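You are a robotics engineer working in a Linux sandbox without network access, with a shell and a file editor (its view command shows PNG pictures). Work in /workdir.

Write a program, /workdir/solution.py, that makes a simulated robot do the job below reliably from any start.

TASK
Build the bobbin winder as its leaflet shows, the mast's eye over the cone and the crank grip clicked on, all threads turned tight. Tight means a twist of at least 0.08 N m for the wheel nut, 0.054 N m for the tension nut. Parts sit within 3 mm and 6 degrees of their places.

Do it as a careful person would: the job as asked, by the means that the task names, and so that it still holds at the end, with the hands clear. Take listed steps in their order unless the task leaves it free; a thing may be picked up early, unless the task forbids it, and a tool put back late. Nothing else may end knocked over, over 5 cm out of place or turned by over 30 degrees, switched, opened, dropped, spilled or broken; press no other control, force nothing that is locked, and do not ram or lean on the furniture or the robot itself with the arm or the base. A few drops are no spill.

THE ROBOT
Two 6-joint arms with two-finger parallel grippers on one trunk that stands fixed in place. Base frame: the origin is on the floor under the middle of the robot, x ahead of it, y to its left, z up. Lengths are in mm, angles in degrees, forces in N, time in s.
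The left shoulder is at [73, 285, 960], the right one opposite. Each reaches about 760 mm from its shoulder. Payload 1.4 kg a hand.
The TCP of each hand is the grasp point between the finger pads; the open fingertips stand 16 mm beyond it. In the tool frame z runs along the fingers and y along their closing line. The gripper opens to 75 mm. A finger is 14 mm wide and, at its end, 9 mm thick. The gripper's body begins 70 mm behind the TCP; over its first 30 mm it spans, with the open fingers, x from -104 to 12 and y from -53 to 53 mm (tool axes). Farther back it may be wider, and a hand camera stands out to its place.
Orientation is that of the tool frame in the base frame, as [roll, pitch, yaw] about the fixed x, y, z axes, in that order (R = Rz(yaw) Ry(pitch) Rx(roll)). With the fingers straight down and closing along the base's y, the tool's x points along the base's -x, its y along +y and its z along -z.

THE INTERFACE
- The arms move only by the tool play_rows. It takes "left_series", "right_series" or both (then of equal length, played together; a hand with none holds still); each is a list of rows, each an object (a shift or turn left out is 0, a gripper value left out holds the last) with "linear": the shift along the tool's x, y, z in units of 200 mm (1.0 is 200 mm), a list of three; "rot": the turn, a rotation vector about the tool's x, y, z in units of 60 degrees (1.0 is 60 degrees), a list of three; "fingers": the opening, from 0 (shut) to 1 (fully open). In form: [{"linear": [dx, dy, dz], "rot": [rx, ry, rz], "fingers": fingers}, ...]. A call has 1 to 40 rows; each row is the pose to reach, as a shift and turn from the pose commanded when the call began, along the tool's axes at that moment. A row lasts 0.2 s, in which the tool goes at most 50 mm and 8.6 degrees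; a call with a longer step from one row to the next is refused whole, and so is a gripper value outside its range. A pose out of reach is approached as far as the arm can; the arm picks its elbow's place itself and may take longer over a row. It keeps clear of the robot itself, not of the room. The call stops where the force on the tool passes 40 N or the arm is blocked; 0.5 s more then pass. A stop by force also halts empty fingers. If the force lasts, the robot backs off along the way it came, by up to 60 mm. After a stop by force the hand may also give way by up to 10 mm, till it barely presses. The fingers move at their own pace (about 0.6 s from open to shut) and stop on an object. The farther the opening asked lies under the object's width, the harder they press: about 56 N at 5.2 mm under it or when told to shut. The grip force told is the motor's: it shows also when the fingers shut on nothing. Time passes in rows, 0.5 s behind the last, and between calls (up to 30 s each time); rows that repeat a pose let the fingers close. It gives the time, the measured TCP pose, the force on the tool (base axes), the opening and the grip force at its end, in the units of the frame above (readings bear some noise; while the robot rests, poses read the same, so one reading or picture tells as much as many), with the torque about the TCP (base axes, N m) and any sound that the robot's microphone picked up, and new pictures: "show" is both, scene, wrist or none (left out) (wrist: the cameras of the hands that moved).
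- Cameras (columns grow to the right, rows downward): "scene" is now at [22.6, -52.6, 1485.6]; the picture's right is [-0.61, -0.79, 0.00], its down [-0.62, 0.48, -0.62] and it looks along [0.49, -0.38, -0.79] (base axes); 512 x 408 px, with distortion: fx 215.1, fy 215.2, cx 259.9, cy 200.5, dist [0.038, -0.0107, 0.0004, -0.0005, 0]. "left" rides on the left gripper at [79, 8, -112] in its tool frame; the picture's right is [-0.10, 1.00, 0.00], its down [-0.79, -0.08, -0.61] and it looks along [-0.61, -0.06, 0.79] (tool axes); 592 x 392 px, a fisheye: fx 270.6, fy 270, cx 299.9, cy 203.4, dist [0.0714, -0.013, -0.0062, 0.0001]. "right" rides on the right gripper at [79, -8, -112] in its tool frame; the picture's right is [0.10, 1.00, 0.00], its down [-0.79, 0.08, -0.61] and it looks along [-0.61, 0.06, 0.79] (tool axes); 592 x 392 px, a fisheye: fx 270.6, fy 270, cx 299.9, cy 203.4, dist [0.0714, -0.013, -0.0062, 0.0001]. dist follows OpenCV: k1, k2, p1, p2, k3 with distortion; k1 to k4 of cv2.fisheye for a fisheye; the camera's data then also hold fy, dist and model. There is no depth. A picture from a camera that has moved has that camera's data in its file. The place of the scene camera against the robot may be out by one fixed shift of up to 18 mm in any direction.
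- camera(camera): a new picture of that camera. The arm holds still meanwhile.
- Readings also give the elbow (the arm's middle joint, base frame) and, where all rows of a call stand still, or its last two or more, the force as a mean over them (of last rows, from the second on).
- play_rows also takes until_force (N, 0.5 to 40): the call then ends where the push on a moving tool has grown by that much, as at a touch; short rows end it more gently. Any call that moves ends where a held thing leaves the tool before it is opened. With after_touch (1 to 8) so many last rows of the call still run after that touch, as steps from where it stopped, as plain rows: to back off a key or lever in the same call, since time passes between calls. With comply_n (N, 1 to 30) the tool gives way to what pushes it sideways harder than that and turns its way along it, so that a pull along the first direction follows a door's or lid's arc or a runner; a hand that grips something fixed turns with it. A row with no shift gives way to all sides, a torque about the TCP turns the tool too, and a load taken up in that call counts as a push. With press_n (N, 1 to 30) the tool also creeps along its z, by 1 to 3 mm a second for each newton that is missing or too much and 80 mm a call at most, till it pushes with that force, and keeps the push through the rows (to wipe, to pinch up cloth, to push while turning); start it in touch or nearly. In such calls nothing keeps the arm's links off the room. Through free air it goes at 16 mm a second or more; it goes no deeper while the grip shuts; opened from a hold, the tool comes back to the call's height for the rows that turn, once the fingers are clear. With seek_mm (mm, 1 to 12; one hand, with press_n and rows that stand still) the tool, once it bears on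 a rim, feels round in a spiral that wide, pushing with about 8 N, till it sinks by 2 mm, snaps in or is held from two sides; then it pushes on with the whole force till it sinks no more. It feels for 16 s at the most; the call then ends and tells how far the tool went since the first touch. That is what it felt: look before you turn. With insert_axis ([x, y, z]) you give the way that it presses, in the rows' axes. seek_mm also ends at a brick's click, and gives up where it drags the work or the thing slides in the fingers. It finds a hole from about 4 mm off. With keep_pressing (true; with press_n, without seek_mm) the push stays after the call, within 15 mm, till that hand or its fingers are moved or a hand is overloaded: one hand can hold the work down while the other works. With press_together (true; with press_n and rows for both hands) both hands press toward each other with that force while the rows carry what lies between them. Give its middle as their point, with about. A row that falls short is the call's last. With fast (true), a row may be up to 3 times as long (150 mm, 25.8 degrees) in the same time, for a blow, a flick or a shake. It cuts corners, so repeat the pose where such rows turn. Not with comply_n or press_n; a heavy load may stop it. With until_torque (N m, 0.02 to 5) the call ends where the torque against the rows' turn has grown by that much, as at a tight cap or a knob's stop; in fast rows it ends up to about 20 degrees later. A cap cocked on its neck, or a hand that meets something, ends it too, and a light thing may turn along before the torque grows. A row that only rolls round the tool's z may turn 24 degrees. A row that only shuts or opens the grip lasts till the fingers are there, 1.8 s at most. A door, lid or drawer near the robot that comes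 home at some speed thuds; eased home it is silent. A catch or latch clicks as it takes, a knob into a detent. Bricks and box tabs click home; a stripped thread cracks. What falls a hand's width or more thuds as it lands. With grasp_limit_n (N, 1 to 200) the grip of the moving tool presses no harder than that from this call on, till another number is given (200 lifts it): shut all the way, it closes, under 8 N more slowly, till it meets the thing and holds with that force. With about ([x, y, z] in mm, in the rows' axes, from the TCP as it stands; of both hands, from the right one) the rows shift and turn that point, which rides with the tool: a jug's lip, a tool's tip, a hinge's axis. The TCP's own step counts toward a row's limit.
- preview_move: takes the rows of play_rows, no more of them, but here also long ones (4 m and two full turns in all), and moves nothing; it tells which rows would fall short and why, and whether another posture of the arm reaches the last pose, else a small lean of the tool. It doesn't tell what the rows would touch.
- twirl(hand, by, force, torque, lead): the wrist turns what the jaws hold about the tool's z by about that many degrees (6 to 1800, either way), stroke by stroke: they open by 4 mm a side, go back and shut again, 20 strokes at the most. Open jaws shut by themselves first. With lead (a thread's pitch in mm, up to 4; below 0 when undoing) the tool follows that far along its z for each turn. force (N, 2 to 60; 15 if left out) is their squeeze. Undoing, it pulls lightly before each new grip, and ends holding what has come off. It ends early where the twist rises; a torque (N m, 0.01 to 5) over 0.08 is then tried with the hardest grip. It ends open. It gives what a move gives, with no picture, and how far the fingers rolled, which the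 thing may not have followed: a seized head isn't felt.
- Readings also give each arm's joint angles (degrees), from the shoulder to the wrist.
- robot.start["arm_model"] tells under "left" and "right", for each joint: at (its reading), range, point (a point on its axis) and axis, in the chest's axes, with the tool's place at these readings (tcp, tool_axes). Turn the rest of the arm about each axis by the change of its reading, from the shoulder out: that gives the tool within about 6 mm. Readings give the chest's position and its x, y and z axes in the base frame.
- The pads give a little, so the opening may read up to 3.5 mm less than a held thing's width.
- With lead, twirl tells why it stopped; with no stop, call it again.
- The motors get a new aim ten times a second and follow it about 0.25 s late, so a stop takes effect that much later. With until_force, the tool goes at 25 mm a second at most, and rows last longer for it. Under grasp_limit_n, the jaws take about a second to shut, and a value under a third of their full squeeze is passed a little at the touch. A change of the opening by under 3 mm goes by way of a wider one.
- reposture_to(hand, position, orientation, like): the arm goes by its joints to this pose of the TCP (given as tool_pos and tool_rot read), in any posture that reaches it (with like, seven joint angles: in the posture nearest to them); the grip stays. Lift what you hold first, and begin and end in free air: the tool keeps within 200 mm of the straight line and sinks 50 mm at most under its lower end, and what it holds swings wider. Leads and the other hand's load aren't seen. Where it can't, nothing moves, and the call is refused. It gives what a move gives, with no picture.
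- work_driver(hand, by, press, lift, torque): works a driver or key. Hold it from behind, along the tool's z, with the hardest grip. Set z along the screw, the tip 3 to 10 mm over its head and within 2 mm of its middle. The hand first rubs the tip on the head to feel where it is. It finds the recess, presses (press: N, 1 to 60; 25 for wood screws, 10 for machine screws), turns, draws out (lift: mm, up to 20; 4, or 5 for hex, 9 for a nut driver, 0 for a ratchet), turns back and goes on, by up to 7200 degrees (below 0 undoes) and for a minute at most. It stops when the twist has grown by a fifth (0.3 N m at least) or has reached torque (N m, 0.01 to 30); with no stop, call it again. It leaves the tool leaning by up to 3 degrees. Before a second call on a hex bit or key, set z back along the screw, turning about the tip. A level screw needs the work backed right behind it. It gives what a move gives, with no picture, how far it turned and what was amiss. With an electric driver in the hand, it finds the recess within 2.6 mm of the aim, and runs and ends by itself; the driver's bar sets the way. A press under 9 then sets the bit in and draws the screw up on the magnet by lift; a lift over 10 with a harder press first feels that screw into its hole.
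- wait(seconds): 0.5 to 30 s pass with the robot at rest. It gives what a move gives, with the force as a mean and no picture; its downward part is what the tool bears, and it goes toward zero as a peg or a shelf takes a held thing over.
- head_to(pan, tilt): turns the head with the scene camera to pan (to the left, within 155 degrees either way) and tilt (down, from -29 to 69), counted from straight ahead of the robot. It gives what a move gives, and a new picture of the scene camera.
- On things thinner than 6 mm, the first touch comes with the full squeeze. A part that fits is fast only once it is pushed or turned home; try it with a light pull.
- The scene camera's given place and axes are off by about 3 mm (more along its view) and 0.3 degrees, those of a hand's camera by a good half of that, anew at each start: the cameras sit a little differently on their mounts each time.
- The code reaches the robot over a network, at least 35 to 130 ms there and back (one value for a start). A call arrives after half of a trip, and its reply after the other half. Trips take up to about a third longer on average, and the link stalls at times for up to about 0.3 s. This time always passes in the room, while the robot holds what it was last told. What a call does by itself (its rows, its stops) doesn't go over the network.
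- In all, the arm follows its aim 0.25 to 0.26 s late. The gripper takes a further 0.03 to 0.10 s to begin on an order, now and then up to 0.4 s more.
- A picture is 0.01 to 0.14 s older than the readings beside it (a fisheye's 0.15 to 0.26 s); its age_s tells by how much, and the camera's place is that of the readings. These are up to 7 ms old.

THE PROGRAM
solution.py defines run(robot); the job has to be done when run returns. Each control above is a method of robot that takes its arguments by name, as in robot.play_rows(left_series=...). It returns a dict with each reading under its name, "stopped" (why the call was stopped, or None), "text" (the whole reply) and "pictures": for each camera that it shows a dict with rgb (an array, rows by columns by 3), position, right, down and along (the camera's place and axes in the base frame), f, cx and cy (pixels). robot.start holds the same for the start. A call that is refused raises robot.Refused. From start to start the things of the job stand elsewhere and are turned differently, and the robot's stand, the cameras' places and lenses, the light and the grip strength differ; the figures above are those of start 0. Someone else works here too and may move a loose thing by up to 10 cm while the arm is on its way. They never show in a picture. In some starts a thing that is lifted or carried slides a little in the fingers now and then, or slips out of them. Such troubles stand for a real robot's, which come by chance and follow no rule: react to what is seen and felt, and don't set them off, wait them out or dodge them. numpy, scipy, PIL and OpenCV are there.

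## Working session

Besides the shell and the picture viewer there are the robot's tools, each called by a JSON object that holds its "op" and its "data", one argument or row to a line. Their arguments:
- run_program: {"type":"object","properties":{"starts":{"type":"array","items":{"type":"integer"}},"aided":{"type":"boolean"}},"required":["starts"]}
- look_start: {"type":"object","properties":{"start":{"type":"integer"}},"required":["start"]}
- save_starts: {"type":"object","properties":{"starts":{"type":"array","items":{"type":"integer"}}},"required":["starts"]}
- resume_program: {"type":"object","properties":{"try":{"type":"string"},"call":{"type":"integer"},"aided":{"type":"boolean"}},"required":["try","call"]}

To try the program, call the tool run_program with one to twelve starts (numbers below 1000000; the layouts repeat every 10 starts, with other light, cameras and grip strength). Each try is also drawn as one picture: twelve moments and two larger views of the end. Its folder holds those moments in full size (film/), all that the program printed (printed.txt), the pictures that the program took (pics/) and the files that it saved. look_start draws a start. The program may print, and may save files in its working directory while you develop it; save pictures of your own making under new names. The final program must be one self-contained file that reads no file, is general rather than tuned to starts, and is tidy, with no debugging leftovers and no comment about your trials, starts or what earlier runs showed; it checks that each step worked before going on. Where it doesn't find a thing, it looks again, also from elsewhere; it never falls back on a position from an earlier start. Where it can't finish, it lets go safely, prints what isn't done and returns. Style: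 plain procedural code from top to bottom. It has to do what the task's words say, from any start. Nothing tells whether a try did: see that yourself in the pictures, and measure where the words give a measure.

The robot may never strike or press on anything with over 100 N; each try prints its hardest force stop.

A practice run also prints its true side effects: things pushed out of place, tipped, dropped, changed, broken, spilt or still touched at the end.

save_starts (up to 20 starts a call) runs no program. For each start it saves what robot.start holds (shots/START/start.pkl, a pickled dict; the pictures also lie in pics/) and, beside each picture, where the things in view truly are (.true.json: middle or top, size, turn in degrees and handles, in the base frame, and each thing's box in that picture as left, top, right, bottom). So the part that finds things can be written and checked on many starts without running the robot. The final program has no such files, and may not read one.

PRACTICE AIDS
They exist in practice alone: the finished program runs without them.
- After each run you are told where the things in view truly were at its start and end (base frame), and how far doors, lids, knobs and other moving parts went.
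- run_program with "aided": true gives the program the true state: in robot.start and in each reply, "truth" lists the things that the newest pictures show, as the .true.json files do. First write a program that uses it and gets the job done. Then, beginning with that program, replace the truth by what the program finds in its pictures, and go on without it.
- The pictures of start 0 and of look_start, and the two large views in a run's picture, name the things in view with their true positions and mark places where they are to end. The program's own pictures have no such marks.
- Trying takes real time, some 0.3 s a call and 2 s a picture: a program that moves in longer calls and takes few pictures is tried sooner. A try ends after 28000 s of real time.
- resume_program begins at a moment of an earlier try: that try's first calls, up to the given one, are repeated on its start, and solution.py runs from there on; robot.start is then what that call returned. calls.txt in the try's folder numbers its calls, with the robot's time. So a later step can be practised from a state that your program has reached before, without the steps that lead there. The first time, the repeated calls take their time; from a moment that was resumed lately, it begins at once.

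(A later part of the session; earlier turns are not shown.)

```bash
cd /workdir; cat src/c_arm*
```

```text
# ------------------------------------------------------------------ the arms

# Joints, in degrees: azimuth, shoulder, elbow, wrist pitch, wrist yaw and roll.
JOINT_LOW = np.array([-120, -80, 28, -84, -83, -113.0])
JOINT_HIGH = np.array([120, 110, 160, 84, 83, 113.0])
UPPER_ARM, FOREARM, FOREARM_CRANK, WRIST = 264.0, 252.24, 13.76, 74.0
FLANGE_TO_TCP = shift(-44, 0, -166.3) @ turn("y", 180)
SAG = np.array([0, 0.25, -0.14, 0.3, 1.1, 0])       # degrees per 100 mm of the hand's lever

# An arm's faults: offsets of its six joints, the turn and shift of its camera, the lean of its foot.
USUAL_FAULT = np.array([0, -1.7, 1.5, -1.4, 0, 0, 0, 0, 0, 0, 0, 0, 0, -0.5])
FAULT_SPREAD = np.array([0.9, 1.2, 0.9, 1.5, 1.8, 2.2, 0.25, 0.25, 0.25, 1.6, 1.6, 2.2, 0.8, 1.0])
AS_READ = np.zeros(14)


def other(hand):
    return HANDS[hand == "left"]


def shoulder(hand):
    return np.array([60.0, 300.0 if hand == "left" else -300.0, 960.0])


def root(hand, fault):
    fault = job.arms[hand].fault if fault is None else fault
    return shift(*shoulder(hand)) @ turn("x", fault[..., 12]) @ turn("y", fault[..., 13])


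def links(hand, q, fault=None):
    """The frames of the six joints and, last, of the tool."""
    q = np.moveaxis(np.asarray(q, float), -1, 0)
    frames = [root(hand, fault) @ turn("z", q[0])]
    for offset, axis, angle in (((20, 0, 0), "y", q[1]), ((0, 0, UPPER_ARM), "y", q[2] - 90),
                                ((245, 0, 60), "y", q[3] - 90), ((0, 0, -WRIST), "x", q[4]), ((0, 0, 0), "z", q[5])):
        frames.append(frames[-1] @ shift(*offset) @ turn(axis, angle))
    return frames + [frames[-1] @ FLANGE_TO_TCP]


def tool_at(hand, q, fault=None):
    return links(hand, q, fault)[-1]


def joints_for(hand, T, fault=None):
    """The angles of the links that put the tool at T, or stretch toward it."""
    flange = inv(root(hand, fault)) @ T @ inv(FLANGE_TO_TCP)
    centre = flange[..., :3, 3]
    azimuth = heading(centre)
    M = turn("z", -azimuth) @ flange
    pitch = np.arctan2(M[..., 0, 2], M[..., 2, 2])
    out = np.hypot(centre[..., 0], centre[..., 1]) + WRIST * np.sin(pitch) - 20
    high = centre[..., 2] + WRIST * np.cos(pitch)
    bend = np.arccos(np.clip((out ** 2 + high ** 2 - UPPER_ARM ** 2 - FOREARM ** 2) / (2 * UPPER_ARM * FOREARM), -1, 1))
    upper = np.degrees(np.arctan2(out, high) - np.arctan2(FOREARM * np.sin(bend), UPPER_ARM + FOREARM * np.cos(bend)))
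    elbow = np.degrees(bend) + FOREARM_CRANK
    return np.stack([azimuth, upper, elbow, np.degrees(pitch) - upper - elbow + 180,
                     -np.degrees(np.arcsin(np.clip(M[..., 1, 2], -1, 1))), heading(M[..., 1, 1::-1])], -1)


def jacobian(hand, q, point):
    """How far a point of the tool moves for one degree of each joint (6 x 3)."""
    frames = links(hand, q)
    place = (frames[-1] @ np.r_[point, 1])[..., :3]
    return np.radians(np.stack([np.cross(F[..., :3, axis], place - F[..., :3, 3])
                                for F, axis in zip(frames, (2, 1, 1, 1, 0, 2))], -2))


def levers(hand, q):
    """The lever of the hand's weight about each joint, in units of 100 mm."""
    return -np.degrees(jacobian(hand, q, (-44, 0, -130))[..., 2]) / 100


def bend(hand, q, play=0.0, fault=None):
    """How far the links truly lie from the joint readings."""
    fault = job.arms[hand].fault if fault is None else fault
    return fault[..., :6] + SAG * levers(hand, q) + np.r_[play, 0, 0, 0, 0, 0]


def tool(hand):
    """Where the tool truly is."""
    arm = job.arms[hand]
    return tool_at(hand, arm.q + bend(hand, arm.q, arm.play))


def room_in_joints(hand, q):
    """Degrees from these true joints to the nearest limit; negative where the pose is out of reach."""
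    q = q - job.arms[hand].fault[:6]
    return np.minimum(q - JOINT_LOW, JOINT_HIGH - q).min(-1)


def pointing(yaw, tilt):
    """The tool's orientation with the fingers down, tilted forward toward the direction yaw."""
    return turn("z", yaw) @ turn("y", 180 - np.asarray(tilt))


# ------------------------------------------------------------------ keeping clear

# Balls that fill the hand: x, y, z and radius in the tool frame; a finger's y counts from its pad.
FINGER_BALLS = np.array([(x, r, z, r) for z, r, xs in (
    (11.5, 4.5, (2.5, -2.5)), (5, 4.5, (2.5, -2.5)), (-1, 4.5, (2.5, -6, -14, -22, -30.5)), (-10, 4.5, (2.5, -8, -19, -30)),
    (-21, 7.5, (0.5, -15, -31, -46.5)), (-43, 11, (-2, -25, -48, -72)), (-58, 13, (-3, -31, -60, -88))) for x in xs])
FINGER_STEPS = [(-34, 3), (-52, -15), (-80, -35), (-97, -48)]      # x and z of the corners that stand out behind a fingertip
HAND_BALLS = np.array([(x, y, -86, 18) for x in (-89, -61, -33, -4) for y in (-38, -13, 13, 38)]
                      + [(-44, 0, -122, 48), (-44, 0, -166, 45), (25, 0, -130, 12), (55, 0, -126, 14), (87, 0, -120, 26)])


def part_balls(shape):
    balls = []
    for s in shape:
        z = np.linspace(s.z[0], s.z[-1], int((s.z[-1] - s.z[0]) / 8) + 2)
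        r = np.interp(z, s.z, s.r) + s.half.max()
        for height, radius in zip(z, r):
            angles = np.radians(np.arange(0, 360, 30 if radius > 15 else 90 if radius > 6 else 360))
            ball = min(radius, 6)
            rim = (radius - ball) * np.column_stack([np.cos(angles), np.sin(angles), 0 * angles]) + height * UP
            balls.append(np.column_stack([apply(s.T, rim), np.full(len(rim), ball)]))
    return np.vstack(balls)


def hand_balls(width, load=None):
    """The balls of a hand at this opening, with a load (shape, pose in the hand) if given."""
    finger = FINGER_BALLS + [0, width / 2, 0, 0]
    balls = [finger, finger * [1, -1, 1, 1], HAND_BALLS]
    return np.vstack(balls + ([part_balls(placed(*load))] if load else []))


def arm_balls(hand, q, in_hand):
    """Middles (pose, ball, 3) and radii of the balls that fill an arm at these true joints."""
    frames = links(hand, q)
    elbow, wrist = frames[2][..., None, :3, 3], frames[3][..., None, :3, 3]
    forearm = elbow + np.linspace(0, 1, 6)[:, None] * (wrist - elbow)
    motor = apply(frames[3], [(50, 0, -WRIST)])
    return (np.concatenate([apply(frames[-1], in_hand[:, :3]), forearm, motor], -2),
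            np.r_[in_hand[:, 3], np.full(6, 55), 48])


def load_of(hand):
    part = job.arms[hand].holds
    return (part.shape, part.in_hand) if part else None


def slabs_of(solids):
    """Rounded slabs (inverse pose, half sides, corner radius, half height, padding) that fill these padded solids."""
    return [(inv(s.T @ shift(0, 0, (s.z[i] + s.z[i + 1]) / 2)), s.half, max(s.r[i:i + 2]), (s.z[i + 1] - s.z[i]) / 2, pad)
            for s, pad in solids for i in range(len(s.z) - 1) if s.z[i + 1] - s.z[i] > 0.5]


def obstacles(hand=None, skip=(), room=True, parked=False):
    """The slabs of the room, the things that aren't held or skipped and, given a hand, the other arm."""
    solids = job.room + job.unknown if room else []
    for thing in job.things:
        if thing.T is not None and not any(thing is t for t in list(skip) + [arm.holds for arm in job.arms.values()]):
            solids += [(s, 0.0) for s in placed(thing.shape, thing.T)]
    slabs = slabs_of(solids)
    if hand:
        hand = other(hand)
        middles, radii = arm_balls(hand, joints_for(hand, parking(hand) if parked else tool(hand)), hand_balls(75))
        slabs += [(shift(*-m), np.zeros(2), 0, 0, r + (12 if r > 15 else 3)) for m, r in zip(middles, radii)]
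    return slabs


def clearance(middles, radii, slabs, enough=40.0):
    """For each pose and each slab, the least gap between the pose's balls and that slab, up to enough."""
    flat, count = middles.reshape(-1, 3), len(radii)
    gaps, radii = np.full((len(slabs), len(flat) // count), enough), np.resize(radii, len(flat))
    low, high = (flat - radii[:, None]).min(0) - enough, (flat + radii[:, None]).max(0) + enough
    for least, (back, half, corner, tall, pad) in zip(gaps, slabs):
        centre = -back[:3, 3] @ back[:3, :3]
        extent = abs(back[:3, :3].T) @ np.r_[half + corner, tall] + pad
        if np.any(centre - extent > high) or np.any(centre + extent < low):
            continue
        near = np.flatnonzero(abs(flat[:, 2] - centre[2]) < extent[2] + radii + enough)
        local = abs(apply(back, flat[near]))
        side = local[:, :2] - half
        out = np.hypot(*np.maximum(side, 0).T) + np.minimum(np.maximum(*side.T), 0) - corner
        over = local[:, 2] - tall
        gap = np.hypot(np.maximum(out, 0), np.maximum(over, 0)) + np.minimum(np.maximum(out, over), 0)
        np.minimum.at(least, near // count, gap - pad - radii[near])
    return gaps.T.reshape(middles.shape[:-2] + (len(slabs),))


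def gaps_at(hand, tools, width, slabs, load=None):
    """The arm's gaps to the slabs at each of these tool poses; -99 where it can't reach."""
    q = joints_for(hand, tools)
    reached = room_in_joints(hand, q) > 0
    gaps = np.full(reached.shape + (len(slabs),), -99.0)
    if reached.any():
        gaps[reached] = clearance(*arm_balls(hand, q[reached], hand_balls(width, load)), slabs)
    return gaps


def find_path(hand, goal, width):
    """True joints from here to goal, through as few free points as it takes, or None."""
    start, slabs = joints_for(hand, tool(hand)), obstacles(hand)
    balls = hand_balls(max(width, job.arms[hand].width), load_of(hand))
    ends, radii = arm_balls(hand, np.array([start, goal]), balls)
    end_gaps = clearance(ends, radii, slabs)

    def free(a, b):
        middles, _ = arm_balls(hand, np.linspace(a, b, int(abs(b - a).max() / 1.5) + 2), balls)
        away = norm(middles[:, None, 0] - ends[:, 0], axis=-1)[..., None]
        return np.all(clearance(middles, radii, slabs) > np.minimum((end_gaps + 0.12 * away).min(1) - 2, 22))

    if free(start, goal):
        return [start, goal]
    rng = np.random.default_rng(0)
    for count in (1, 2):
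        share = np.sort(rng.uniform(0, 1, (150, count, 1)), 1)
        scatter = rng.uniform(0.3, 1.6, (150, 1, 1)) * rng.normal([0, -12, 3, 0, 0, 0], [7, 10, 12, 14, 7, 12], (150, count, 6))
        ways = np.clip(start + share * (goal - start) + scatter, JOINT_LOW + 5, JOINT_HIGH - 5)
        ways = ways[clearance(*arm_balls(hand, ways, balls), slabs).min((1, 2)) > 22]
        paths = sorted(([start, *way, goal] for way in ways), key=lambda p: norm(np.diff(p, axis=0), axis=1).sum())
        for path in paths[:50]:
            if all(free(a, b) for a, b in zip(path, path[1:])):
                return path
    return None


# ------------------------------------------------------------------ moving

FRICTION = np.array([0.23, 0.36, 0.28, 0.22, 0.22, 0.2])       # degrees by which a link trails its aim
DROOP = np.array([0, 0, -0.1, 0, 0, 0])
STIFFNESS = np.array([1.4, 1.4, 1.4, 0.175, 0.175, 0.175])      # N m per degree
BACKLASH = 0.11


class Trouble(Exception):
    """A step did not go as planned."""


def note_readings(reply):
    for hand, arm in job.arms.items():
        T = pose(Rotation.from_euler("xyz", reply[hand + "_tool_rot"], degrees=True).as_matrix(), reply[hand + "_tool_pos"])
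        q = joints_for(hand, T, AS_READ)
        if arm.q is not None:
            arm.play = np.clip(arm.play - (q - arm.q)[0], -BACKLASH, BACKLASH)
        arm.q, arm.width = q, reply[hand + "_grip_width"]
        if arm.aim is None or reply.get("stopped"):
            arm.aim, arm.goal, arm.led, arm.way = T, tool(hand), q, np.zeros(6)
    job.heard += [line for line in reply["text"].splitlines() if line.startswith("heard")]
    return reply


def call(control, **arguments):
    return note_readings(getattr(job.robot, control)(**arguments))


def take_over(hand, reply):
    """Makes the pose that the arm has reached its commanded pose."""
    job.arms[hand].aim = None
    note_readings(reply)
    try:
        return call("reposture_to", hand=hand, position=reply[hand + "_tool_pos"], orientation=reply[hand + "_tool_rot"])
    except job.robot.Refused:
        return reply


def play(hand, aims, width=None, **options):
    """Plays one row for each set of joint aims; steps that are too long for a row are split."""
    arm, poses = job.arms[hand], []
    for T in tool_at(hand, np.array(aims), AS_READ):
        last = poses[-1] if poses else arm.aim
        step = step_of(inv(last) @ T)
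        count = int(max(norm(step[:3]) / 8, norm(step[3:]) / 46)) + 1
        poses += [last @ motion(step * (i + 1) / count) for i in range(count)]
    for first in range(0, len(poses), 40):
        steps = step_of(inv(arm.aim) @ np.array(poses[first:first + 40]))
        rows = [{"linear": (s[3:] / 200).tolist(), "rot": (s[:3] / 60).tolist()} for s in steps]
        if width is not None:
            for row in rows:
                row["fingers"] = float(np.clip(width / 75, 0, 1))
        arm.aim = poses[first:first + 40][-1]
        reply = call("play_rows", **{hand + "_series": rows}, **options)
        if "out of reach" in reply["text"] and not reply["stopped"]:
            reply = {**take_over(hand, reply), "stopped": "a pose was out of reach"}
        if reply["stopped"]:
            break
    return reply


def yielding(hand, q, point, forces):
    """The degrees by which the joints give way to a force on a point of the tool."""
    return np.sum(np.degrees(jacobian(hand, q, point)) * forces[..., None, :], -1) / 1000 / STIFFNESS


def force_through(hand, true, width=None, **options):
    """Aims at these joints in turn, ahead of their friction, whatever the tool meets; it presses about 0.5 N per mm."""
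    arm, aims = job.arms[hand], []
    carried = yielding(hand, true, arm.holds.in_hand[:3, 3], WEIGHTS.get(arm.holds.kind, 0.05) * UP) if arm.holds else 0 * true
    for q, extra in zip(true - bend(hand, true - bend(hand, true)), carried):
        arm.way, arm.led = np.clip(arm.way + (q - arm.led) / 0.06, -1, 1), q
        aims.append(q + extra + DROOP + FRICTION * arm.way)
    arm.goal = tool_at(hand, true[-1])
    return play(hand, [*aims, aims[-1]], width, **options)


def follow(hand, true, width=None):
    """Leads the links through these angles in free air."""
    arm = job.arms[hand]
    reply = force_through(hand, true, width)
    if reply["stopped"]:
        raise Trouble(f"the {hand} arm was stopped: {reply['stopped']}")
    if norm((tool(hand) - arm.goal)[:3, 3]) > 14:
        take_over(hand, reply)
        raise Trouble(f"something holds the {hand} arm back")


def line(hand, start, end, step):
    """Joints along the straight way between two tool poses, about step mm apart."""
    turning, moving = step_of(inv(start) @ end)[:3], end[:3, 3] - start[:3, 3]
    count = int(max(norm(moving) / step, norm(turning) / (0.25 * step + 1))) + 1
    share = np.arange(1, count + 1)[:, None] / count
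    true = joints_for(hand, pose(place=share * moving) @ start @ motion(share * np.r_[turning, 0, 0, 0]))
    if not np.all(room_in_joints(hand, true) > -1.5):
        raise Trouble(f"the {hand} arm can't reach that far")
    return true


def slide(hand, T, step=12.0, width=None):
    follow(hand, line(hand, tool(hand), T, step), width)


def way_down(hand, T, rise):
    """Joints that come straight down to T from rise mm above it, after each has taken up its friction."""
    true = joints_for(hand, shift(0, 0, np.linspace(rise, 0, int(rise / 1.5) + 2)) @ T)
    swerve = np.maximum(0.4 - abs(true[2] - true[0]), 0) * np.sign(true[-1] - true[0] + 0.01)
    true[:2] -= [swerve, swerve / 2]
    return np.vstack([line(hand, tool(hand), shift(0, 0, rise - 1) @ T, 8), true[:1], true])


def arrive(hand, T, within=1.3):
    aim = T
    for _ in range(3):
        follow(hand, way_down(hand, aim, 6))
        miss = (T - tool(hand))[:3, 3]
        if norm(miss) < within:
            return
        aim = shift(*np.clip(0.8 * miss, -1.5, 1.5)) @ aim


def press(hand, T, step=2.5):
    return force_through(hand, line(hand, job.arms[hand].goal, T, step))


def loaded(hand, tools, point, forces):
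    """Joints to aim at, so that a point of the tool pushes with these forces when the tool is at these poses."""
    q = joints_for(hand, tools)
    return q + yielding(hand, q, point, forces)


def push_down(hand, point, newtons):
    return force_through(hand, loaded(hand, tool(hand), point, -newtons * np.minimum(np.linspace(0.15, 1.3, 9), 1)[:, None] * UP))


def relax(hand):
    """Stops pressing."""
    arm = job.arms[hand]
    arm.goal, arm.led, arm.way = tool(hand), arm.q, np.zeros(6)
    play(hand, [arm.q + DROOP] * 2)


def travel(hand, T, width=None):
    """Takes the tool to T on a free way."""
    if not is_parked(other(hand)) and not np.allclose(T, parking(hand)):
        travel(other(hand), parking(other(hand)))
    goal = joints_for(hand, T)
    path = find_path(hand, goal, width or 0) if room_in_joints(hand, goal) > -1.5 else None
    if path is None:
        raise Trouble(f"no free way for the {hand} arm")
    rows = []
    for a, b in zip(path, path[1:]):
        tools = tool_at(hand, np.linspace(a, b, 9))
        steps = step_of(inv(tools[:-1]) @ tools[1:])
        count = int(max(norm(steps[:, :3], axis=1).sum() / 5.5, norm(steps[:, 3:], axis=1).sum() / 26)) + 2
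        share = np.arange(1, count + 1) / count
        rows.append(a + (share - 0.09 * np.sin(2 * np.pi * share))[:, None] * (b - a))
    follow(hand, np.vstack(rows), width)


def grip(hand, width, force=200.0):
    """Sets the opening; the arm holds still."""
    rows = [{"fingers": float(np.clip(width / 75, 0, 1))}] * 2
    return call("play_rows", **{hand + "_series": rows}, grasp_limit_n=float(force))


def has_hold(hand):
    return job.arms[hand].width > 0.9


def parking(hand):
    return shift(*shoulder(hand) + [170, 0, 50]) @ pointing(0, 12)


def is_parked(hand):
    return norm(tool(hand)[:3, 3] - parking(hand)[:3, 3]) < 25


def park(hand):
    if not is_parked(hand):
        travel(hand, parking(hand))
```

```bash
cd /workdir; cat src/h_handle*
```

```text
# ------------------------------------------------------------------ taking and laying down

def recalibrate():
    calibrate()
    for thing in job.things:
        if thing.seat is not None:
            thing.T = job.base.T @ thing.seat


def find_again(thing):
    """Looks for a thing that isn't where it was: round that place first, then all over the bench."""
    last, thing.T, thing.seat = thing.T, None, None
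    views = [] if last is None else [look_at(np.r_[last[:2, 3], TABLE], 260)]
    if not (views and find(views, thing)):
        views += scan_bench()
        if not find(views, thing):
            raise Trouble(f"the {thing.kind} was not found")


def inspect(thing, hands=HANDS):
    """Makes sure of a loose thing's pose with a close look from above, and from another side if need be."""
    views = []
    if thing.T is not None:
        suppose(thing, thing.T, 4, *((0.3, 0.3) if upright(thing) and len(thing.shape) < 4 else (3, 2)))
        for _ in range(2):
            views.append(look_at(middle_of(thing), 240 if thing.kind == "mast" else 190, hands, views, [thing]))
            if thing.kind == "wheel" and sight(views[-1], thing, 10).good:
                turn_to_crank(views, thing)
            if sight(views[-1], thing, 10).good and (thing.kind != "mast" or len(views) > 1):
                return
    find_again(thing)


def held_doubt(part, hand):
    """How a part may shift in the fingers; how far it is from the camera hardly shows, and is kept."""
    ray = unit(part.grasped[:3, 3] - mount(hand)[:3, 3])
    moves = np.array([(0, 0, 0, *1.5 * np.cross(ray, (0, 1, 0))), (0, 0, 0, *0.25 * ray), (0, 0, 0, 0, 1, 0),
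                      (0.4, 0, 0, 0, 0, 0), (0, 1, 0, 0, 0, 0), (0, 0, 0.4, 0, 0, 0)])
    steps = step_of(inv(part.grasped) @ shift(0, 0, PAD) @ motion(moves) @ shift(0, 0, -PAD) @ part.grasped)
    return steps.T @ steps + 1e-4 * np.eye(6)


def sight_held(view, part, at=None):
    """Corrects the pose of a part in the hand, which may have slid or turned there."""
    hand = view.hand
    if not has_hold(hand):
        raise Trouble(f"the {part.kind} has left the hand")
    T, cover = tool(hand), others(part, tool(hand)[:3, 3]) if at is None else at
    found = fit(view, part.shape, T @ part.grasped, held_doubt(part, hand), 0, cover)
    if found.score < 0.8 * part.clearness:
        pads = T @ shift(0, 0, PAD)
        for slid in [shift(0, 0, -down) @ pads @ turn("y", angle) @ inv(pads) @ T @ part.grasped
                     for down in (0, 3, 6, 10) for angle in (0, -10, 10, -22, 22)]:
            again = fit(view, part.shape, slid, 6 * held_doubt(part, hand), 0, cover)
            if again.score > found.score + 0.1:
                found, part.grasped = again, inv(T) @ again.T
    part.in_hand = inv(T) @ found.T
    return found


def pick(hand, part, grasp):
    """Takes a part in this grasp and lifts it."""
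    arm, width = job.arms[hand], GRIPS[part.kind][0]
    travel(hand, backed_off(tools_for(part, part.T, grasp)), width + MARGIN)
    touch = over_floor(part.T @ grasp, part)[0] > 1
    for search in (8, 4, 3, 3):
        found = fit_thing(look(hand), part, search)
        if not found.good and search > 4:
            raise Trouble(f"the {part.kind} isn't where it was")
        part.T = found.T if found.good else part.T
        target = shift(0, 0, 4 * touch) @ tools_for(part, part.T, grasp)
        if norm((tool(hand) - target)[:3, 3] * (1, 1, 1 - 0.6 * touch)) < 1.6:
            break
        arrive(hand, target)
    if touch:
        press(hand, shift(0, 0, -9) @ arm.goal, 2)
        relax(hand)
    before = inv(tool(hand)) @ part.T
    grip(hand, 0)
    if not (has_hold(hand) and 0.6 * width - 2 < arm.width < 1.3 * width + 7):
        raise Trouble(f"the fingers missed the {part.kind}")
    part.in_hand = part.grasped = shift(0, -(before @ grasp @ (0, 0, PAD, 1))[1], 0) @ before
    arm.holds, part.seat, part.clearness = part, None, 0.6
    slide(hand, shift(0, 0, LIFT) @ tool(hand), 8)
    part.clearness = sight_held(look(hand), part).score


def let_go(hand):
    """Opens the hand where it is and draws it away."""
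    arm = job.arms[hand]
    part, width = arm.holds, arm.width
    relax(hand)
    if part:
        part.T = where(part)
    grip(hand, width + MARGIN)
    arm.holds = None
    slide(hand, backed_off(tool(hand)), 10)


def lay_down(hand, part, T):
    """Lays the held part on the table in the pose T."""
    travel(hand, shift(0, 0, 25) @ T @ inv(part.in_hand))
    sight_held(look(hand), part)
    slide(hand, shift(0, 0, 3) @ T @ inv(part.in_hand), 6)
    press(hand, shift(0, 0, -9) @ job.arms[hand].goal, 2)
    let_go(hand)
    suppose(part, T, 3)


def move_aside(part, plan):
    pick(plan.hand, part, plan.grasp)
    lay_down(plan.hand, part, plan.to)


def fetch(part, step):
    """Takes the part in a grasp that suits its step. What hinders is laid aside, and so is the part if it needs another grasp."""
    for _ in range(5):
        nearest = rate_carrying(part, part.T, goal_of(step, part))[0] if part.T is not None else None
        inspect(part, [nearest.hand] if nearest and nearest.cost < HOPELESS else HANDS)
        hinders = hindrance(part)
        if hinders:
            inspect(hinders)
            detour = plan_detour(hinders, None)
            if detour:
                move_aside(hinders, detour)
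                continue
        goal = goal_of(step, part)
        plan = rate_carrying(part, part.T, goal)[0]
        detour = plan_detour(part, goal) if plan.cost > 40 and part.seat is None else None
        if detour and detour.cost + detour.onward + 10 < plan.cost:
            move_aside(part, detour)
        elif plan.cost < HOPELESS:
            pick(plan.hand, part, plan.grasp)
            return plan.hand, goal
        else:
            break
    raise Trouble(f"no hand can bring the {part.kind} to its place")


# ------------------------------------------------------------------ fitting parts on

def sight_mounted(view, base, thing, doubt=(1, 1, 1.5, 0.4, 0.4, 0.3), search=0.0):
    """Fits a thing that sits on the base, given the base's pose in this picture, and corrects its seat."""
    cover = placed(others(thing, thing.T[:3, 3]), base @ inv(job.base.T))
    found = fit(view, thing.shape, base @ thing.seat, doubt, search, cover)
    found.good = found.score > 0.42 and found.count > 15
    if found.good:
        thing.seat = inv(base) @ found.T
        thing.T = job.base.T @ thing.seat
    return found


def measure(hand, part, step, touching=False):
    """From a new picture: the pose of the step's mouth, and the place of the held part's foot in that frame."""
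    view, host = look(hand), first(step.host)
    base = sight_base(view, keep=not touching)
    if not base.good:
        raise Trouble("the base isn't where it was")
    if host.kind in ("wheel", "rod"):
        sight_mounted(view, base.T, host)
    mouth = pose(base.T[:3, :3], apply(base.T @ inv(job.base.T) @ host.T, (*step.at, step.mouth)))
    sight_held(view, part, placed(others(part, mouth[:3, 3]), base.T @ inv(job.base.T)))
    return mouth, apply(inv(mouth), where(part)[:3, 3])


def orbit(hand, centre, degrees, sink=0.0, **options):
    """Turns the tool about the vertical through centre, and sinks meanwhile."""
    share = np.linspace(0, 1, int(abs(degrees) / 7.4) + 2)[1:]
    tools = shift(*centre) @ shift(0, 0, -sink * share) @ turn("z", degrees * share) @ shift(*-centre) @ job.arms[hand].goal
    return force_through(hand, joints_for(hand, tools), **options)


def stroke_from(hand, part, goal):
    """The pose of the goal from which the held nut is best turned, and by how many degrees."""
    costs = rate_putting(hand, part, inv(part.in_hand)[None], goal)[0]
    start = np.argmin(with_stroke(costs))
    ahead = costs[start - np.arange(1, 17)] < costs[start] + 25
    return start, 10.0 * np.argmin(np.r_[ahead, False])


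def rub(hand, part, T, radius, newtons, drag=0.2, half=3):
    """Presses the held part down and rubs its foot to and fro, in all directions, through its place with the tool at T."""
    beat = np.arange(1, 40)[:, None] * np.pi / half
    angle = beat * half / 39 + job.rng.uniform(0, np.pi)
    way = np.hstack([np.cos(angle), np.sin(angle), 0 * angle])
    forces = newtons * (drag * np.cos(beat - 0.5) * way * (beat < beat[-1]) - UP)
    force_through(hand, loaded(hand, pose(place=radius * np.sin(beat) * way * (beat < beat[-1])) @ T, part.in_hand[:3, 3], forces))


def thread_on(hand, part, step, yaw, stroke=0.0):
    """Brings the held part's foot into the step's mouth; a nut is turned by stroke until it has caught.

    A picture hardly tells how far along the camera's ray the part lies. Each touch that misses rules some errors out.
    """
    def over(place):
        return mouth @ shift(*place) @ turn("z", yaw) @ inv(part.in_hand)

    def likeliest():
        near = np.exp(-0.5 * np.sum((errors[:300, None, :2] - errors[:, :2]) ** 2, -1) / 0.6 ** 2) * belief
        weights = near[np.argmax(near.sum(1))]
        return weights @ errors / weights.sum()

    arm, rng, depth = job.arms[hand], np.random.default_rng(0), 4.5 if stroke else 7.0
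    mouth = pose(job.base.T[:3, :3], apply(first(step.host).T, (*step.at, step.mouth)))
    travel(hand, over((step.top - step.mouth + 16) * UP))
    mouth, miss = measure(hand, part, step)
    follow(hand, way_down(hand, over(5 * UP), 7))
    mouth, miss = measure(hand, part, step)
    ray = unit(miss - apply(inv(mouth), (tool(hand) @ mount(hand))[:3, 3]))
    errors = 0.35 * rng.standard_t(3, (2000, 3)) + 1.2 * rng.standard_t(3, (2000, 1)) * ray
    belief, drift = np.ones(len(errors)), np.clip(0.6 * miss, -1.5, 1.5) * (1, 1, 0)
    for _ in range(16):
        error = likeliest()
        force_through(hand, way_down(hand, over(-error - drift - depth * UP), depth + 4.5))
        mouth, miss = measure(hand, part, step, True)
        if not stroke and -5 < (miss + error)[2] < -2.2:
            press(hand, shift(0, 0, -5) @ arm.goal)
            mouth, miss = measure(hand, part, step, True)
        if not stroke and (miss + error)[2] <= -5 and norm((miss + error)[:2]) < 4:
            return
        drift = np.clip(drift + 0.4 * (miss + error), -3, 3) * (1, 1, 0)
        belief = belief * (np.exp(-0.5 * ((miss + errors)[:, 2] + 0.4) ** 2 / 0.7 ** 2) + 0.1)
        if stroke:
            if norm((miss + likeliest())[:2]) > 1.1:
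                continue
            orbit(hand, mouth[:3, 3], -stroke)
            press(hand, shift(0, 0, 12) @ arm.goal)
            if (measure(hand, part, step, True)[1] - miss)[2] < 2.5:
                return
            orbit(hand, mouth[:3, 3], stroke)
        belief = belief * (1 - 0.85 * np.exp(-0.5 * np.sum((miss + errors)[:, :2] ** 2, 1) / 0.55 ** 2))
    raise Trouble(f"the {part.kind} didn't go on")


def wiggle(hand, centre, radius):
    """Circles the aim twice on the level, and turns it a little to and fro."""
    angles = np.radians(np.r_[0:720:60, 0])
    x, y = radius * np.r_[np.ones(12), 0] * np.array([np.cos(angles), np.sin(angles)])
    force_through(hand, joints_for(hand, shift(x, y, 0) @ shift(*centre) @ turn("z", x) @ shift(*-centre) @ job.arms[hand].goal))


def lower(hand, part, step):
    """Lowers the entered part bit by bit to its seat; where it snags, it is wiggled. The cone is kept over the middle."""
    arm, snags = job.arms[hand], 0
    seat = apply(first(step.host).T, (*step.at, step.rest))
    mouth, miss = measure(hand, part, step, True)
    for _ in range(25):
        before = apply(inv(mouth), where(part)[:3, 3])
        high = before[2] + step.mouth - step.rest
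        aside = mouth[:3, :3] @ (before * (-0.7, -0.7, 0)) * (part.kind == "cone")
        press(hand, shift(*aside + ((tool(hand) - arm.goal)[2, 3] - np.clip(high + 5, 5, 9)) * UP) @ arm.goal, 3)
        if (before - apply(inv(mouth), where(part)[:3, 3]))[2] < 4 or high < 5 or part.kind == "cone" and high < 30:
            mouth, miss = measure(hand, part, step, True)
            high = miss[2] + step.mouth - step.rest
            if (tool(hand) - arm.goal)[2, 3] > 3:
                if high < (2.5 if snags < 2 else 4):
                    return
                snags += 1
                if snags > 5:
                    break
                wiggle(hand, seat, 1 + 0.6 * snags)
    raise Trouble(f"the {part.kind} is stuck over its seat")


def click_on(hand, part):
    for newtons in (8, 14, 22):
        if job.heard[-1:] == ["heard: snap"]:
            return
        push_down(hand, part.in_hand[:3, 3], newtons)
    if job.heard[-1:] != ["heard: snap"]:
        raise Trouble(f"the {part.kind} didn't click")


def tighten(hand, part, step, stroke):
    """Turns the nut that has caught, stroke by stroke, until the twist has risen twice running with the nut on its seat."""
    stops = 0
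    relax(hand)
    centre, start = where(part)[:3, 3], job.arms[hand].goal
    for _ in range(int(3300 / stroke) + 2):
        grip(hand, GRIPS[part.kind][0] + 10)
        orbit(hand, centre, min(stroke, wrap(heading(start[:3, 1]) + stroke - heading(tool(hand)[:3, 1]))))
        grip(hand, 0, 12)
        stops = stops + 1 if orbit(hand, centre, -stroke, stroke / 360, until_torque=step.twist + 0.05)["stopped"] else 0
        if stops == 2:
            return
    raise Trouble(f"the {part.kind} didn't get tight")


def is_seated(hand, part, step):
    """Whether the part sits where its step wants it, by a new picture or, failing that, by one from another side."""
    seat, views = apply(inv(job.base.T) @ first(step.host).T, (*step.at, step.rest)), [look(hand)]
    yaw = heading((inv(job.base.T) @ part.T)[:3, 0])
    for _ in range(2):
        part.seat = shift(*seat) @ turn("z", yaw)
        part.T = job.base.T @ part.seat
        found = sight_mounted(views[-1], sight_base(views[-1]).T, part, (1, 1, 1.5, *[2 if part.kind == "cone" else 0.5] * 2, 1.5), 4)
        miss = part.seat[:3, 3] - seat
        if found.good and norm(miss[:2]) < 1.8 and abs(miss[2]) < 2.5:
            return True
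        if len(views) < 2:
            views.append(look_at(middle_of(part), 200, HANDS, views, [part]))
    part.seat = None
    return False


def fit_on(part, step):
    """One try at a step of the leaflet; tells whether the part then sits in its place."""
    hand, goal = fetch(part, step)
    if step.twist:
        start, stroke = stroke_from(hand, part, goal)
    else:
        start, stroke = np.argmin(rate_putting(hand, part, inv(part.in_hand)[None], goal)[0]), 0.0
    yaw, job.heard = heading((inv(job.base.T) @ goal.poses[start])[:3, 0]), []
    thread_on(hand, part, step, yaw, stroke)
    if step.twist:
        tighten(hand, part, step, stroke)
    elif step.kind == "crank grip":
        click_on(hand, part)
    else:
        lower(hand, part, step)
    let_go(hand)
    seated = is_seated(hand, part, step)
    recalibrate()
    return seated and (step.kind != "mast" or abs(yaw) < 45)


def recover(part):
    """Gets both hands free and clear after trouble."""
    for hand, arm in job.arms.items():
        if arm.holds and not has_hold(hand):
            arm.holds.T, arm.holds = where(arm.holds), None
        if arm.holds:
            held = arm.holds
            slide(hand, shift(0, 0, LIFT) @ tool(hand), 8)
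            places = free_places(held, 30)
            lay_down(hand, held, places.poses[np.argmin(rate_putting(hand, held, inv(held.in_hand)[None], places)[0])])
        elif not is_parked(hand):
            grip(hand, min(arm.width + MARGIN, 75))
            slide(hand, backed_off(tool(hand)), 10)


def run(robot):
    wake(robot)
    find_parts(survey_room())
    job.unknown = []
    for step in STEPS:
        part = next(thing for thing in job.things if thing.kind == step.kind and thing.seat is None)
        for _ in range(5):
            try:
                if fit_on(part, step):
                    break
            except Trouble:
                recover(part)
        else:
            print("not done:", step.kind)
            break
    for hand in HANDS:
        park(hand)
```

```bash
cd /workdir; cat src/d_see*
```

```text
# ------------------------------------------------------------------ pictures

# Ridges of the +y finger that show in its hand's camera, from the pad outward.
FINGER_BACK = np.array([(5.9, 2.7, 14.7), (7.75, 6.4, -14.3), (8.4, 14.5, -35.3)])
FINGER_FRONT = np.array([(-6.4, 0, 14.7), (-17.1, 0, 2.7), (-34.6, 0, -24.3)])


def camera_pose(picture):
    left, _, right = np.linalg.svd(np.column_stack([picture["right"], picture["down"], picture["along"]]))
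    return pose(left @ right, picture["position"])


def project(view, points):
    """Pixels of points that are given in the camera's frame."""
    lens, k = view.lens, view.lens["dist"]
    x, y, z = np.moveaxis(points, -1, 0)
    r = np.hypot(x, y) + 1e-9
    if lens["model"] == "fisheye":
        angle = np.minimum(np.arctan2(r, z), 1.5)
        scale = angle * np.polyval([*k[::-1], 1], angle ** 2) / r
        x, y = x * scale, y * scale
    else:
        x, y = x / np.maximum(z, r / 1.8), y / np.maximum(z, r / 1.8)
        q = x * x + y * y
        scale = np.polyval([k[4], k[1], k[0], 1], q)
        x, y = x * scale + 2 * k[2] * x * y + k[3] * (q + 2 * x * x), y * scale + k[2] * (q + 2 * y * y) + 2 * k[3] * x * y
    return np.stack([x * lens["f"] + lens["cx"], y * lens["fy"] + lens["cy"]], -1)


def pixels(view, points):
    return project(view, apply(inv(view.T), points))


def rays(view, uv):
    """Directions in the base frame of these pixels."""
    lens = view.lens
    matrix = np.array([[lens["f"], 0, lens["cx"]], [0, lens["fy"], lens["cy"]], [0, 0, 1]])
    undistort = cv2.fisheye.undistortPoints if lens["model"] == "fisheye" else cv2.undistortPoints
    xy = undistort(np.array(uv, float).reshape(-1, 1, 2), matrix, np.array(lens["dist"], float))[:, 0]
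    return unit(np.column_stack([xy, np.ones(len(xy))])) @ view.T[:3, :3].T


def at_height(view, uv, z):
    along = rays(view, uv)
    return view.T[:3, 3] + along * ((z - view.T[2, 3]) / np.minimum(along[:, 2:], -0.02))


def sample(image, uv, smooth=cv2.INTER_LINEAR):
    """The image's values at these pixels; zero outside it."""
    flat = np.reshape(uv, (-1, 2)).astype(np.float32)
    padded = np.resize(flat, (len(flat) // 1024 + 1, 1024, 2))
    values = cv2.remap(image, padded, None, smooth).reshape(-1, *image.shape[2:])
    return values[:len(flat)].reshape(np.shape(uv)[:-1] + image.shape[2:])


def shown(view, uv):
    return sample(view.open, uv, cv2.INTER_NEAREST) > 0


def mount(hand, fault=None):
    """The camera's pose in the tool frame."""
    arm = job.arms[hand]
    return arm.mount @ motion((arm.fault if fault is None else fault)[..., 6:12])


def eye_of(view, fault=None):
    return tool_at(view.hand, view.q + bend(view.hand, view.q, view.play, fault), fault) @ mount(view.hand, fault)


def view_of(picture, hand=None):
    """A picture with its camera's pose and a mask of the pixels that the hand leaves open."""
    lens = {key: picture[key] for key in ("f", "fy", "cx", "cy", "dist", "model")}
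    view = Record(rgb=picture["rgb"], lens=lens, hand=hand, T=camera_pose(picture), maps={})
    logs = cv2.GaussianBlur(np.log(view.rgb.astype(np.float32) + 20), (0, 0), 0.9)
    view.slopes = cv2.Sobel(logs, -1, 1, 0) / 8, cv2.Sobel(logs, -1, 0, 1) / 8
    view.open = np.zeros(view.rgb.shape[:2], np.uint8)
    view.open[3:-3, 3:-3] = 1
    if hand:
        arm = job.arms[hand]
        view.q, view.play, view.width = arm.q, arm.play, arm.width
        view.T = eye_of(view)
        rows, columns = np.indices(view.open.shape)
        view.open[np.hypot(columns - lens["cx"], rows - lens["cy"]) > 300] = 0
        hidden = np.zeros_like(view.open)
        hidden[272:, 125:475] = 1
        outline = np.vstack([[(6, 0, 15)], FINGER_BACK, [(8, 23, -48), (8, 26, -66), (-20, 20, -75), (-60, 0, -62)], FINGER_FRONT[::-1]])
        for side in (1, -1):
            finger = (outline + [0, arm.width / 2, 0]) * [1, side, 1]
            cv2.fillPoly(hidden, [project(view, apply(inv(mount(hand)), finger)).round().astype(np.int32)], 1)
        view.open[cv2.dilate(hidden, np.ones((5, 5), np.uint8)) > 0] = 0
    return view


def look(hand):
    return view_of(job.robot.camera(camera=hand)["pictures"][hand], hand)


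# ------------------------------------------------------------------ outlines

def circuit(s, gap):
    """Centres and outward directions of points round a solid."""
    a, b = s.half
    count = max(4, int(np.pi / 2 * s.r.max() / gap)) if s.r.max() > 1 else 1
    corners = np.array([(a, b), (-a, b), (-a, -b), (a, -b), (a, b)])
    centres, angles = [], []
    for k in range(4):
        straight = int(np.ceil(norm(corners[k + 1] - corners[k]) / gap))
        share = np.r_[np.zeros(count), (np.arange(straight) + 0.5) / max(straight, 1)]
        centres.append(corners[k] + share[:, None] * (corners[k + 1] - corners[k]))
        angles.append((k + np.r_[(np.arange(count) + 0.5) / count, np.ones(straight)]) * np.pi / 2)
    centres, angles = np.vstack(centres), np.concatenate(angles)
    return np.column_stack([centres, 0 * angles]), np.column_stack([np.cos(angles), np.sin(angles), 0 * angles])


def solid_edges(s, eye, gap):
    """Rows of place, tangent, outward direction and weight (1 for the outline, 0.5 for a ridge)."""
    eye = apply(inv(s.T), eye)
    centres, out = circuit(s, gap)
    r, z = np.r_[s.bore, s.r, s.bore, s.bore], np.r_[s.z[0], s.z, s.z[-1], s.z[0]]
    dr, dz = np.diff(r), np.diff(z)
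    length = np.hypot(dr, dz) + 1e-9
    nr, nz = dz / length, -dr / length
    facing = nr[:, None] * (np.sum((eye - centres) * out, 1) - r[:-1, None]) + nz[:, None] * (eye[2] - z[:-1, None])
    rows = []
    for i in range(1, len(r) - (1 if s.bore else 2)):
        below, above = facing[i - 1] > 0, facing[i] > 0
        if dr[i - 1] * dz[i] - dz[i - 1] * dr[i] > 0:
            sharp = nr[i - 1] * nr[i] + nz[i - 1] * nz[i] < 0.75
            rows.append(np.column_stack([centres + r[i] * out + z[i] * UP, np.cross(UP, out),
                                         unit((nr[i - 1] + nr[i]) * out + (nz[i - 1] + nz[i]) * UP),
                                         np.where(below != above, 1, 0.5)])[(below != above) | (below & sharp)])
    corner = abs(out[:, :2]).min(1) > 1e-6
    for i in np.flatnonzero(dz[:len(r) - 3] > 1.5):
        before, after = np.roll(facing[i], 1), np.roll(facing[i], -1)
        lines = [(out[k], centres[k], 0.5) for k in np.flatnonzero(corner & (before > 0) & (after > 0) & (r[i] < 1))]
        for k in np.flatnonzero((facing[i] > 0) != (after > 0)):
            share, j = facing[i, k] / (facing[i, k] - after[k]), (k + 1) % len(out)
            lines.append((unit(out[k] + share * (out[j] - out[k])), centres[k if corner[k] else j], 1))
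        for side, centre, weight in lines:
            count = int(length[i] / gap) + 1
            along = (np.arange(count)[:, None] + 0.5) / count
            rest = np.r_[unit(dr[i] * side + dz[i] * UP), nr[i] * side + nz[i] * UP, weight]
            rows.append(np.column_stack([centre + (r[i] + along * dr[i]) * side + (z[i] + along * dz[i]) * UP, np.tile(rest, (count, 1))]))
    E = np.vstack(rows)
    return np.column_stack([apply(s.T, E[:, :3]), E[:, 3:6] @ s.T[:3, :3].T, E[:, 6:9] @ s.T[:3, :3].T, E[:, 9]])


def hides(s, points, eye, grow=0.0):
    """Which points the solid hides from the eye."""
    back = inv(s.T)
    points = apply(back, points)
    way = apply(back, eye) - points
    way[abs(way) < 1e-6] = 1e-6
    wide = s.half + s.r.max() + grow
    a, b = (np.r_[-wide, s.z[0] - grow] - points) / way, (np.r_[wide, s.z[-1] + grow] - points) / way
    enter, leave = np.maximum(np.minimum(a, b).max(1), 0), np.minimum(np.maximum(a, b).min(1), 1)
    hit = leave > enter
    if hit.any():
        share = enter[hit, None] + (leave - enter)[hit, None] * (np.arange(24) + 0.5) / 24
        inside = points[hit, None] + share[..., None] * way[hit, None]
        radius = norm(np.maximum(abs(inside[..., :2]) - s.half, 0), axis=-1)
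        hit[hit] = ((radius < np.interp(inside[..., 2], s.z, s.r) + grow) & (radius >= s.bore - grow)).any(1)
    return hit


def outline(view, shape, T, cover=()):
    """The edges of a shape at T that neither it nor the solids in cover hide, in the shape's frame."""
    eye = apply(inv(T), view.T[:3, 3])
    gap = np.clip(norm(eye) / 130, 1, 3)
    E = np.vstack([solid_edges(s, eye, gap * (2.5 if s.half.max() > 20 else 1)) for s in shape])
    for s in shape:
        E = E[~hides(s, E[:, :3] + 0.3 * E[:, 6:9] + 0.3 * unit(eye - E[:, :3]), eye)]
    for s in cover:
        E = E[~hides(s, apply(T, E[:, :3] + 2.5 * unit(eye - E[:, :3])), view.T[:3, 3], 0.8)]
    return E


def in_picture(view, E, T):
    """Pixels and outward normals of edge points."""
    seen = inv(view.T) @ T
    uv, ahead, outside = project(view, apply(seen, E[:, :3] + 0.1 * np.array([0 * E[:, :3], E[:, 3:6], E[:, 6:9]])))
    normal = unit(ahead - uv)[:, ::-1] * [1, -1]
    return uv, normal * np.where(np.sum(normal * (outside - uv), 1) < 0, -1, 1)[:, None]


def nearest_edges(image, uv, normal, reach):
    """Distance along each normal to the likeliest edge in the picture, and that edge's contrast."""
    offsets = np.arange(-reach - 1, reach + 1.01, 0.5)
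    colours = sample(image, uv[:, None] + offsets[:, None] * normal[:, None], cv2.INTER_CUBIC)
    slope = norm(colours[:, 2:] - colours[:, :-2], axis=2)
    contrast = (slope / (colours[:, 1:-1].mean(2) + 25))[:, 1:-1]
    contrast = contrast * ((slope[:, 1:-1] >= slope[:, :-2]) & (slope[:, 1:-1] > slope[:, 2:]))
    best = np.argmax(np.clip(contrast, 0, 0.15) ** 0.5 * np.exp(-0.5 * (offsets[2:-2] / (0.6 * reach)) ** 2), 1)
    i = np.arange(len(uv))
    a, b, c = slope[i, best], slope[i, best + 1], slope[i, best + 2]
    return offsets[best + 2] + 0.25 * np.clip((a - c) / np.minimum(a - 2 * b + c, -1e-6), -1, 1), contrast[i, best]


def fit_edges(view, edges_at, T, spread, reaches, expected=None):
    """Fits edges to the picture from the pose T on. spread is the doubt about the expected pose.

    Gives the pose, what the picture tells about it (info), the share of edges that were met
    (score) and their number.
    """
    image, expected, grown = view.rgb.astype(np.float32), T if expected is None else expected, 0.0
    prior = np.zeros((7, 7))
    prior[:6, :6], prior[6, 6] = inv(spread) if np.ndim(spread) == 2 else np.diag(1 / np.square(spread)), 1 / 0.3 ** 2
    for reach in reaches:
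        E, uv, normal = edges_at(T)
        if len(E) < 8:
            return Record(T=expected, info=np.zeros((6, 6)), score=0.0, count=0, view=view)
        offset, contrast = nearest_edges(image, uv, normal, reach)
        offset = offset - grown
        met = np.clip(contrast / 0.06, 0, 1) ** 2 / (1 + (offset / (0.3 * reach + 0.2)) ** 2) ** 2
        moved = project(view, apply(inv(view.T) @ T, E[:, :3] + 0.05 * np.eye(3)[:, None]))
        slopes = np.sum((moved - uv) * normal, -1).T / 0.05
        J = np.column_stack([np.radians(np.cross(E[:, :3], slopes)), slopes, np.ones(len(E))])
        weight = met * E[:, 9] / (0.45 * reach) ** 2
        info = J.T @ (J * weight[:, None])
        step = np.linalg.solve(info + prior, J.T @ (weight * offset) - prior @ np.r_[step_of(inv(expected) @ T), grown])
        T, grown = T @ motion(step[:6]), grown + step[6]
    info = info[:6, :6] - np.outer(info[6, :6], info[6, :6]) / (info[6, 6] + prior[6, 6])
    return Record(T=T, info=info, score=np.average(met, weights=E[:, 9]), count=len(E), view=view)


def visible_edges(view, shape, T, cover):
    E = outline(view, shape, T, cover)
    uv, normal = in_picture(view, E, T)
    keep = shown(view, uv)
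    return E[keep], uv[keep], normal[keep]


def edge_strength(view, uv, normal):
    across = sample(view.slopes[0], uv) * normal[..., :1] + sample(view.slopes[1], uv) * normal[..., 1:]
    return np.minimum(norm(across, axis=-1), 0.1)


def fit(view, shape, T, spread, search=0.0, cover=(), guesses=(np.eye(4),)):
    """Fits a shape that is expected at T. Each guess about it is first shifted by up to search mm on the level."""
    starts, distance = [(0, T)], norm(T[:3, 3] - view.T[:3, 3])
    if search:
        grid = np.arange(0, search + 0.1, distance / 200)
        grid = np.r_[-grid[:0:-1], grid]
        shifts = np.stack(np.meshgrid(grid, grid, [0]), -1).reshape(-1, 3)
        for start in T @ np.array(guesses):
            E, _, normal = visible_edges(view, shape, start, cover)
            some = slice(None, None, len(E) // 110 + 1)
            if len(E) > 8:
                places = pixels(view, apply(start, E[some, :3]) + shifts[:, None])
                scores = (edge_strength(view, places, normal[some]) * shown(view, places)) @ E[some, 9] / E[some, 9].sum()
                scores *= 1 - 0.2 * (norm(shifts, axis=1) / search) ** 2
                for _ in range(max(3 // len(guesses), 1)):
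                    best = shifts[np.argmax(scores)]
                    starts.append((scores.max(), shift(*best) @ start))
                    scores[norm(shifts - best, axis=1) < distance / 70] = 0
    reaches = (7, 5, 4, 3, 3, 2, 2) if len(guesses) > 1 else (4, 3, 3, 2, 2)
    starts.sort(key=lambda start: -start[0])
    return max((fit_edges(view, lambda at: visible_edges(view, shape, at, cover), start, spread, reaches, T)
                for rating, start in starts[:4] if rating >= 0.8 * starts[0][0]), key=lambda found: found.score)


def fit_fingers(view):
    rows = []
    for ridge, out in ((FINGER_BACK, (0, 1, 0)), (FINGER_FRONT, (-1, -1, 0))):
        for a, b in zip(ridge, ridge[1:]):
            points = a + np.linspace(0.08, 0.92, 12)[:, None] * (b - a) + [0, view.width / 2, 0]
            rows.append(np.column_stack([points, np.tile(np.r_[unit(b - a), out, 1], (12, 1))]))
    E = np.vstack(rows)
    E = np.vstack([E, E * [1, -1, 1, 1, -1, 1, 1, -1, 1, 1]])
    return fit_edges(view, lambda at: (E, *in_picture(view, E, at)), view.T @ inv(mount(view.hand)),
                     (0.3, 0.3, 0.3, 2, 2, 2), (8, 6, 4, 3, 2, 2))


# ------------------------------------------------------------------ calibration

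def remember(found, site=None):
    """Keeps a fit for the calibration: of a thing that stands at this site, or of the hand's own fingers."""
    view = found.view
    doubt = np.array([0.15, 0.15, 0.15, 0.6, 0.6, 0.6] if site else [0.1, 0.1, 0.1, 0.5, 0.5, 0.5])
    weight = found.info - found.info @ np.linalg.solve(found.info + np.diag(doubt ** -2), found.info)
    job.sightings.append(Record(hand=view.hand, q=view.q, play=view.play, seen=inv(view.T) @ found.T,
                                weight=weight, site=site, slopes=None))


def sighting_miss(s, fault):
    if s.site is None:
        return step_of(mount(s.hand, fault) @ s.seen)
    return step_of(inv(s.site.T) @ eye_of(s, fault) @ s.seen)


def calibrate():
    """Adjusts both arms' faults, and the sites, to all sightings."""
    sites, size = list({id(s.site): s.site for s in job.sightings if s.site}.values()), len(USUAL_FAULT)
    column = {id(site): 2 * size + 3 * i for i, site in enumerate(sites)}
    prior = np.r_[np.tile(FAULT_SPREAD, 2), np.full(3 * len(sites), 30.0)] ** -2
    for _ in range(3):
        info = np.diag(prior)
        pull = prior * np.concatenate([USUAL_FAULT - job.arms[hand].fault for hand in HANDS] + [np.zeros(3 * len(sites))])
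        for s in job.sightings:
            fault = job.arms[s.hand].fault
            miss = sighting_miss(s, fault)
            if s.slopes is None:
                s.slopes = (sighting_miss(s, fault + 0.01 * np.eye(size)) - miss).T / 0.01
            J, used = s.slopes, size * HANDS.index(s.hand) + np.arange(size)
            if s.site:
                J, used = np.column_stack([J, -np.eye(6)[:, 2:5]]), np.r_[used, column[id(s.site)] + np.arange(3)]
            weight = s.weight / (1 + miss @ s.weight @ miss / 20)
            info[np.ix_(used, used)] += J.T @ weight @ J
            pull[used] -= J.T @ weight @ miss
        step = np.linalg.solve(info, pull)
        for i, hand in enumerate(HANDS):
            job.arms[hand].fault = job.arms[hand].fault + step[size * i:size * (i + 1)]
        for site in sites:
            site.T = site.T @ motion(np.r_[0, 0, step[column[id(site)]:][:3], 0])
```

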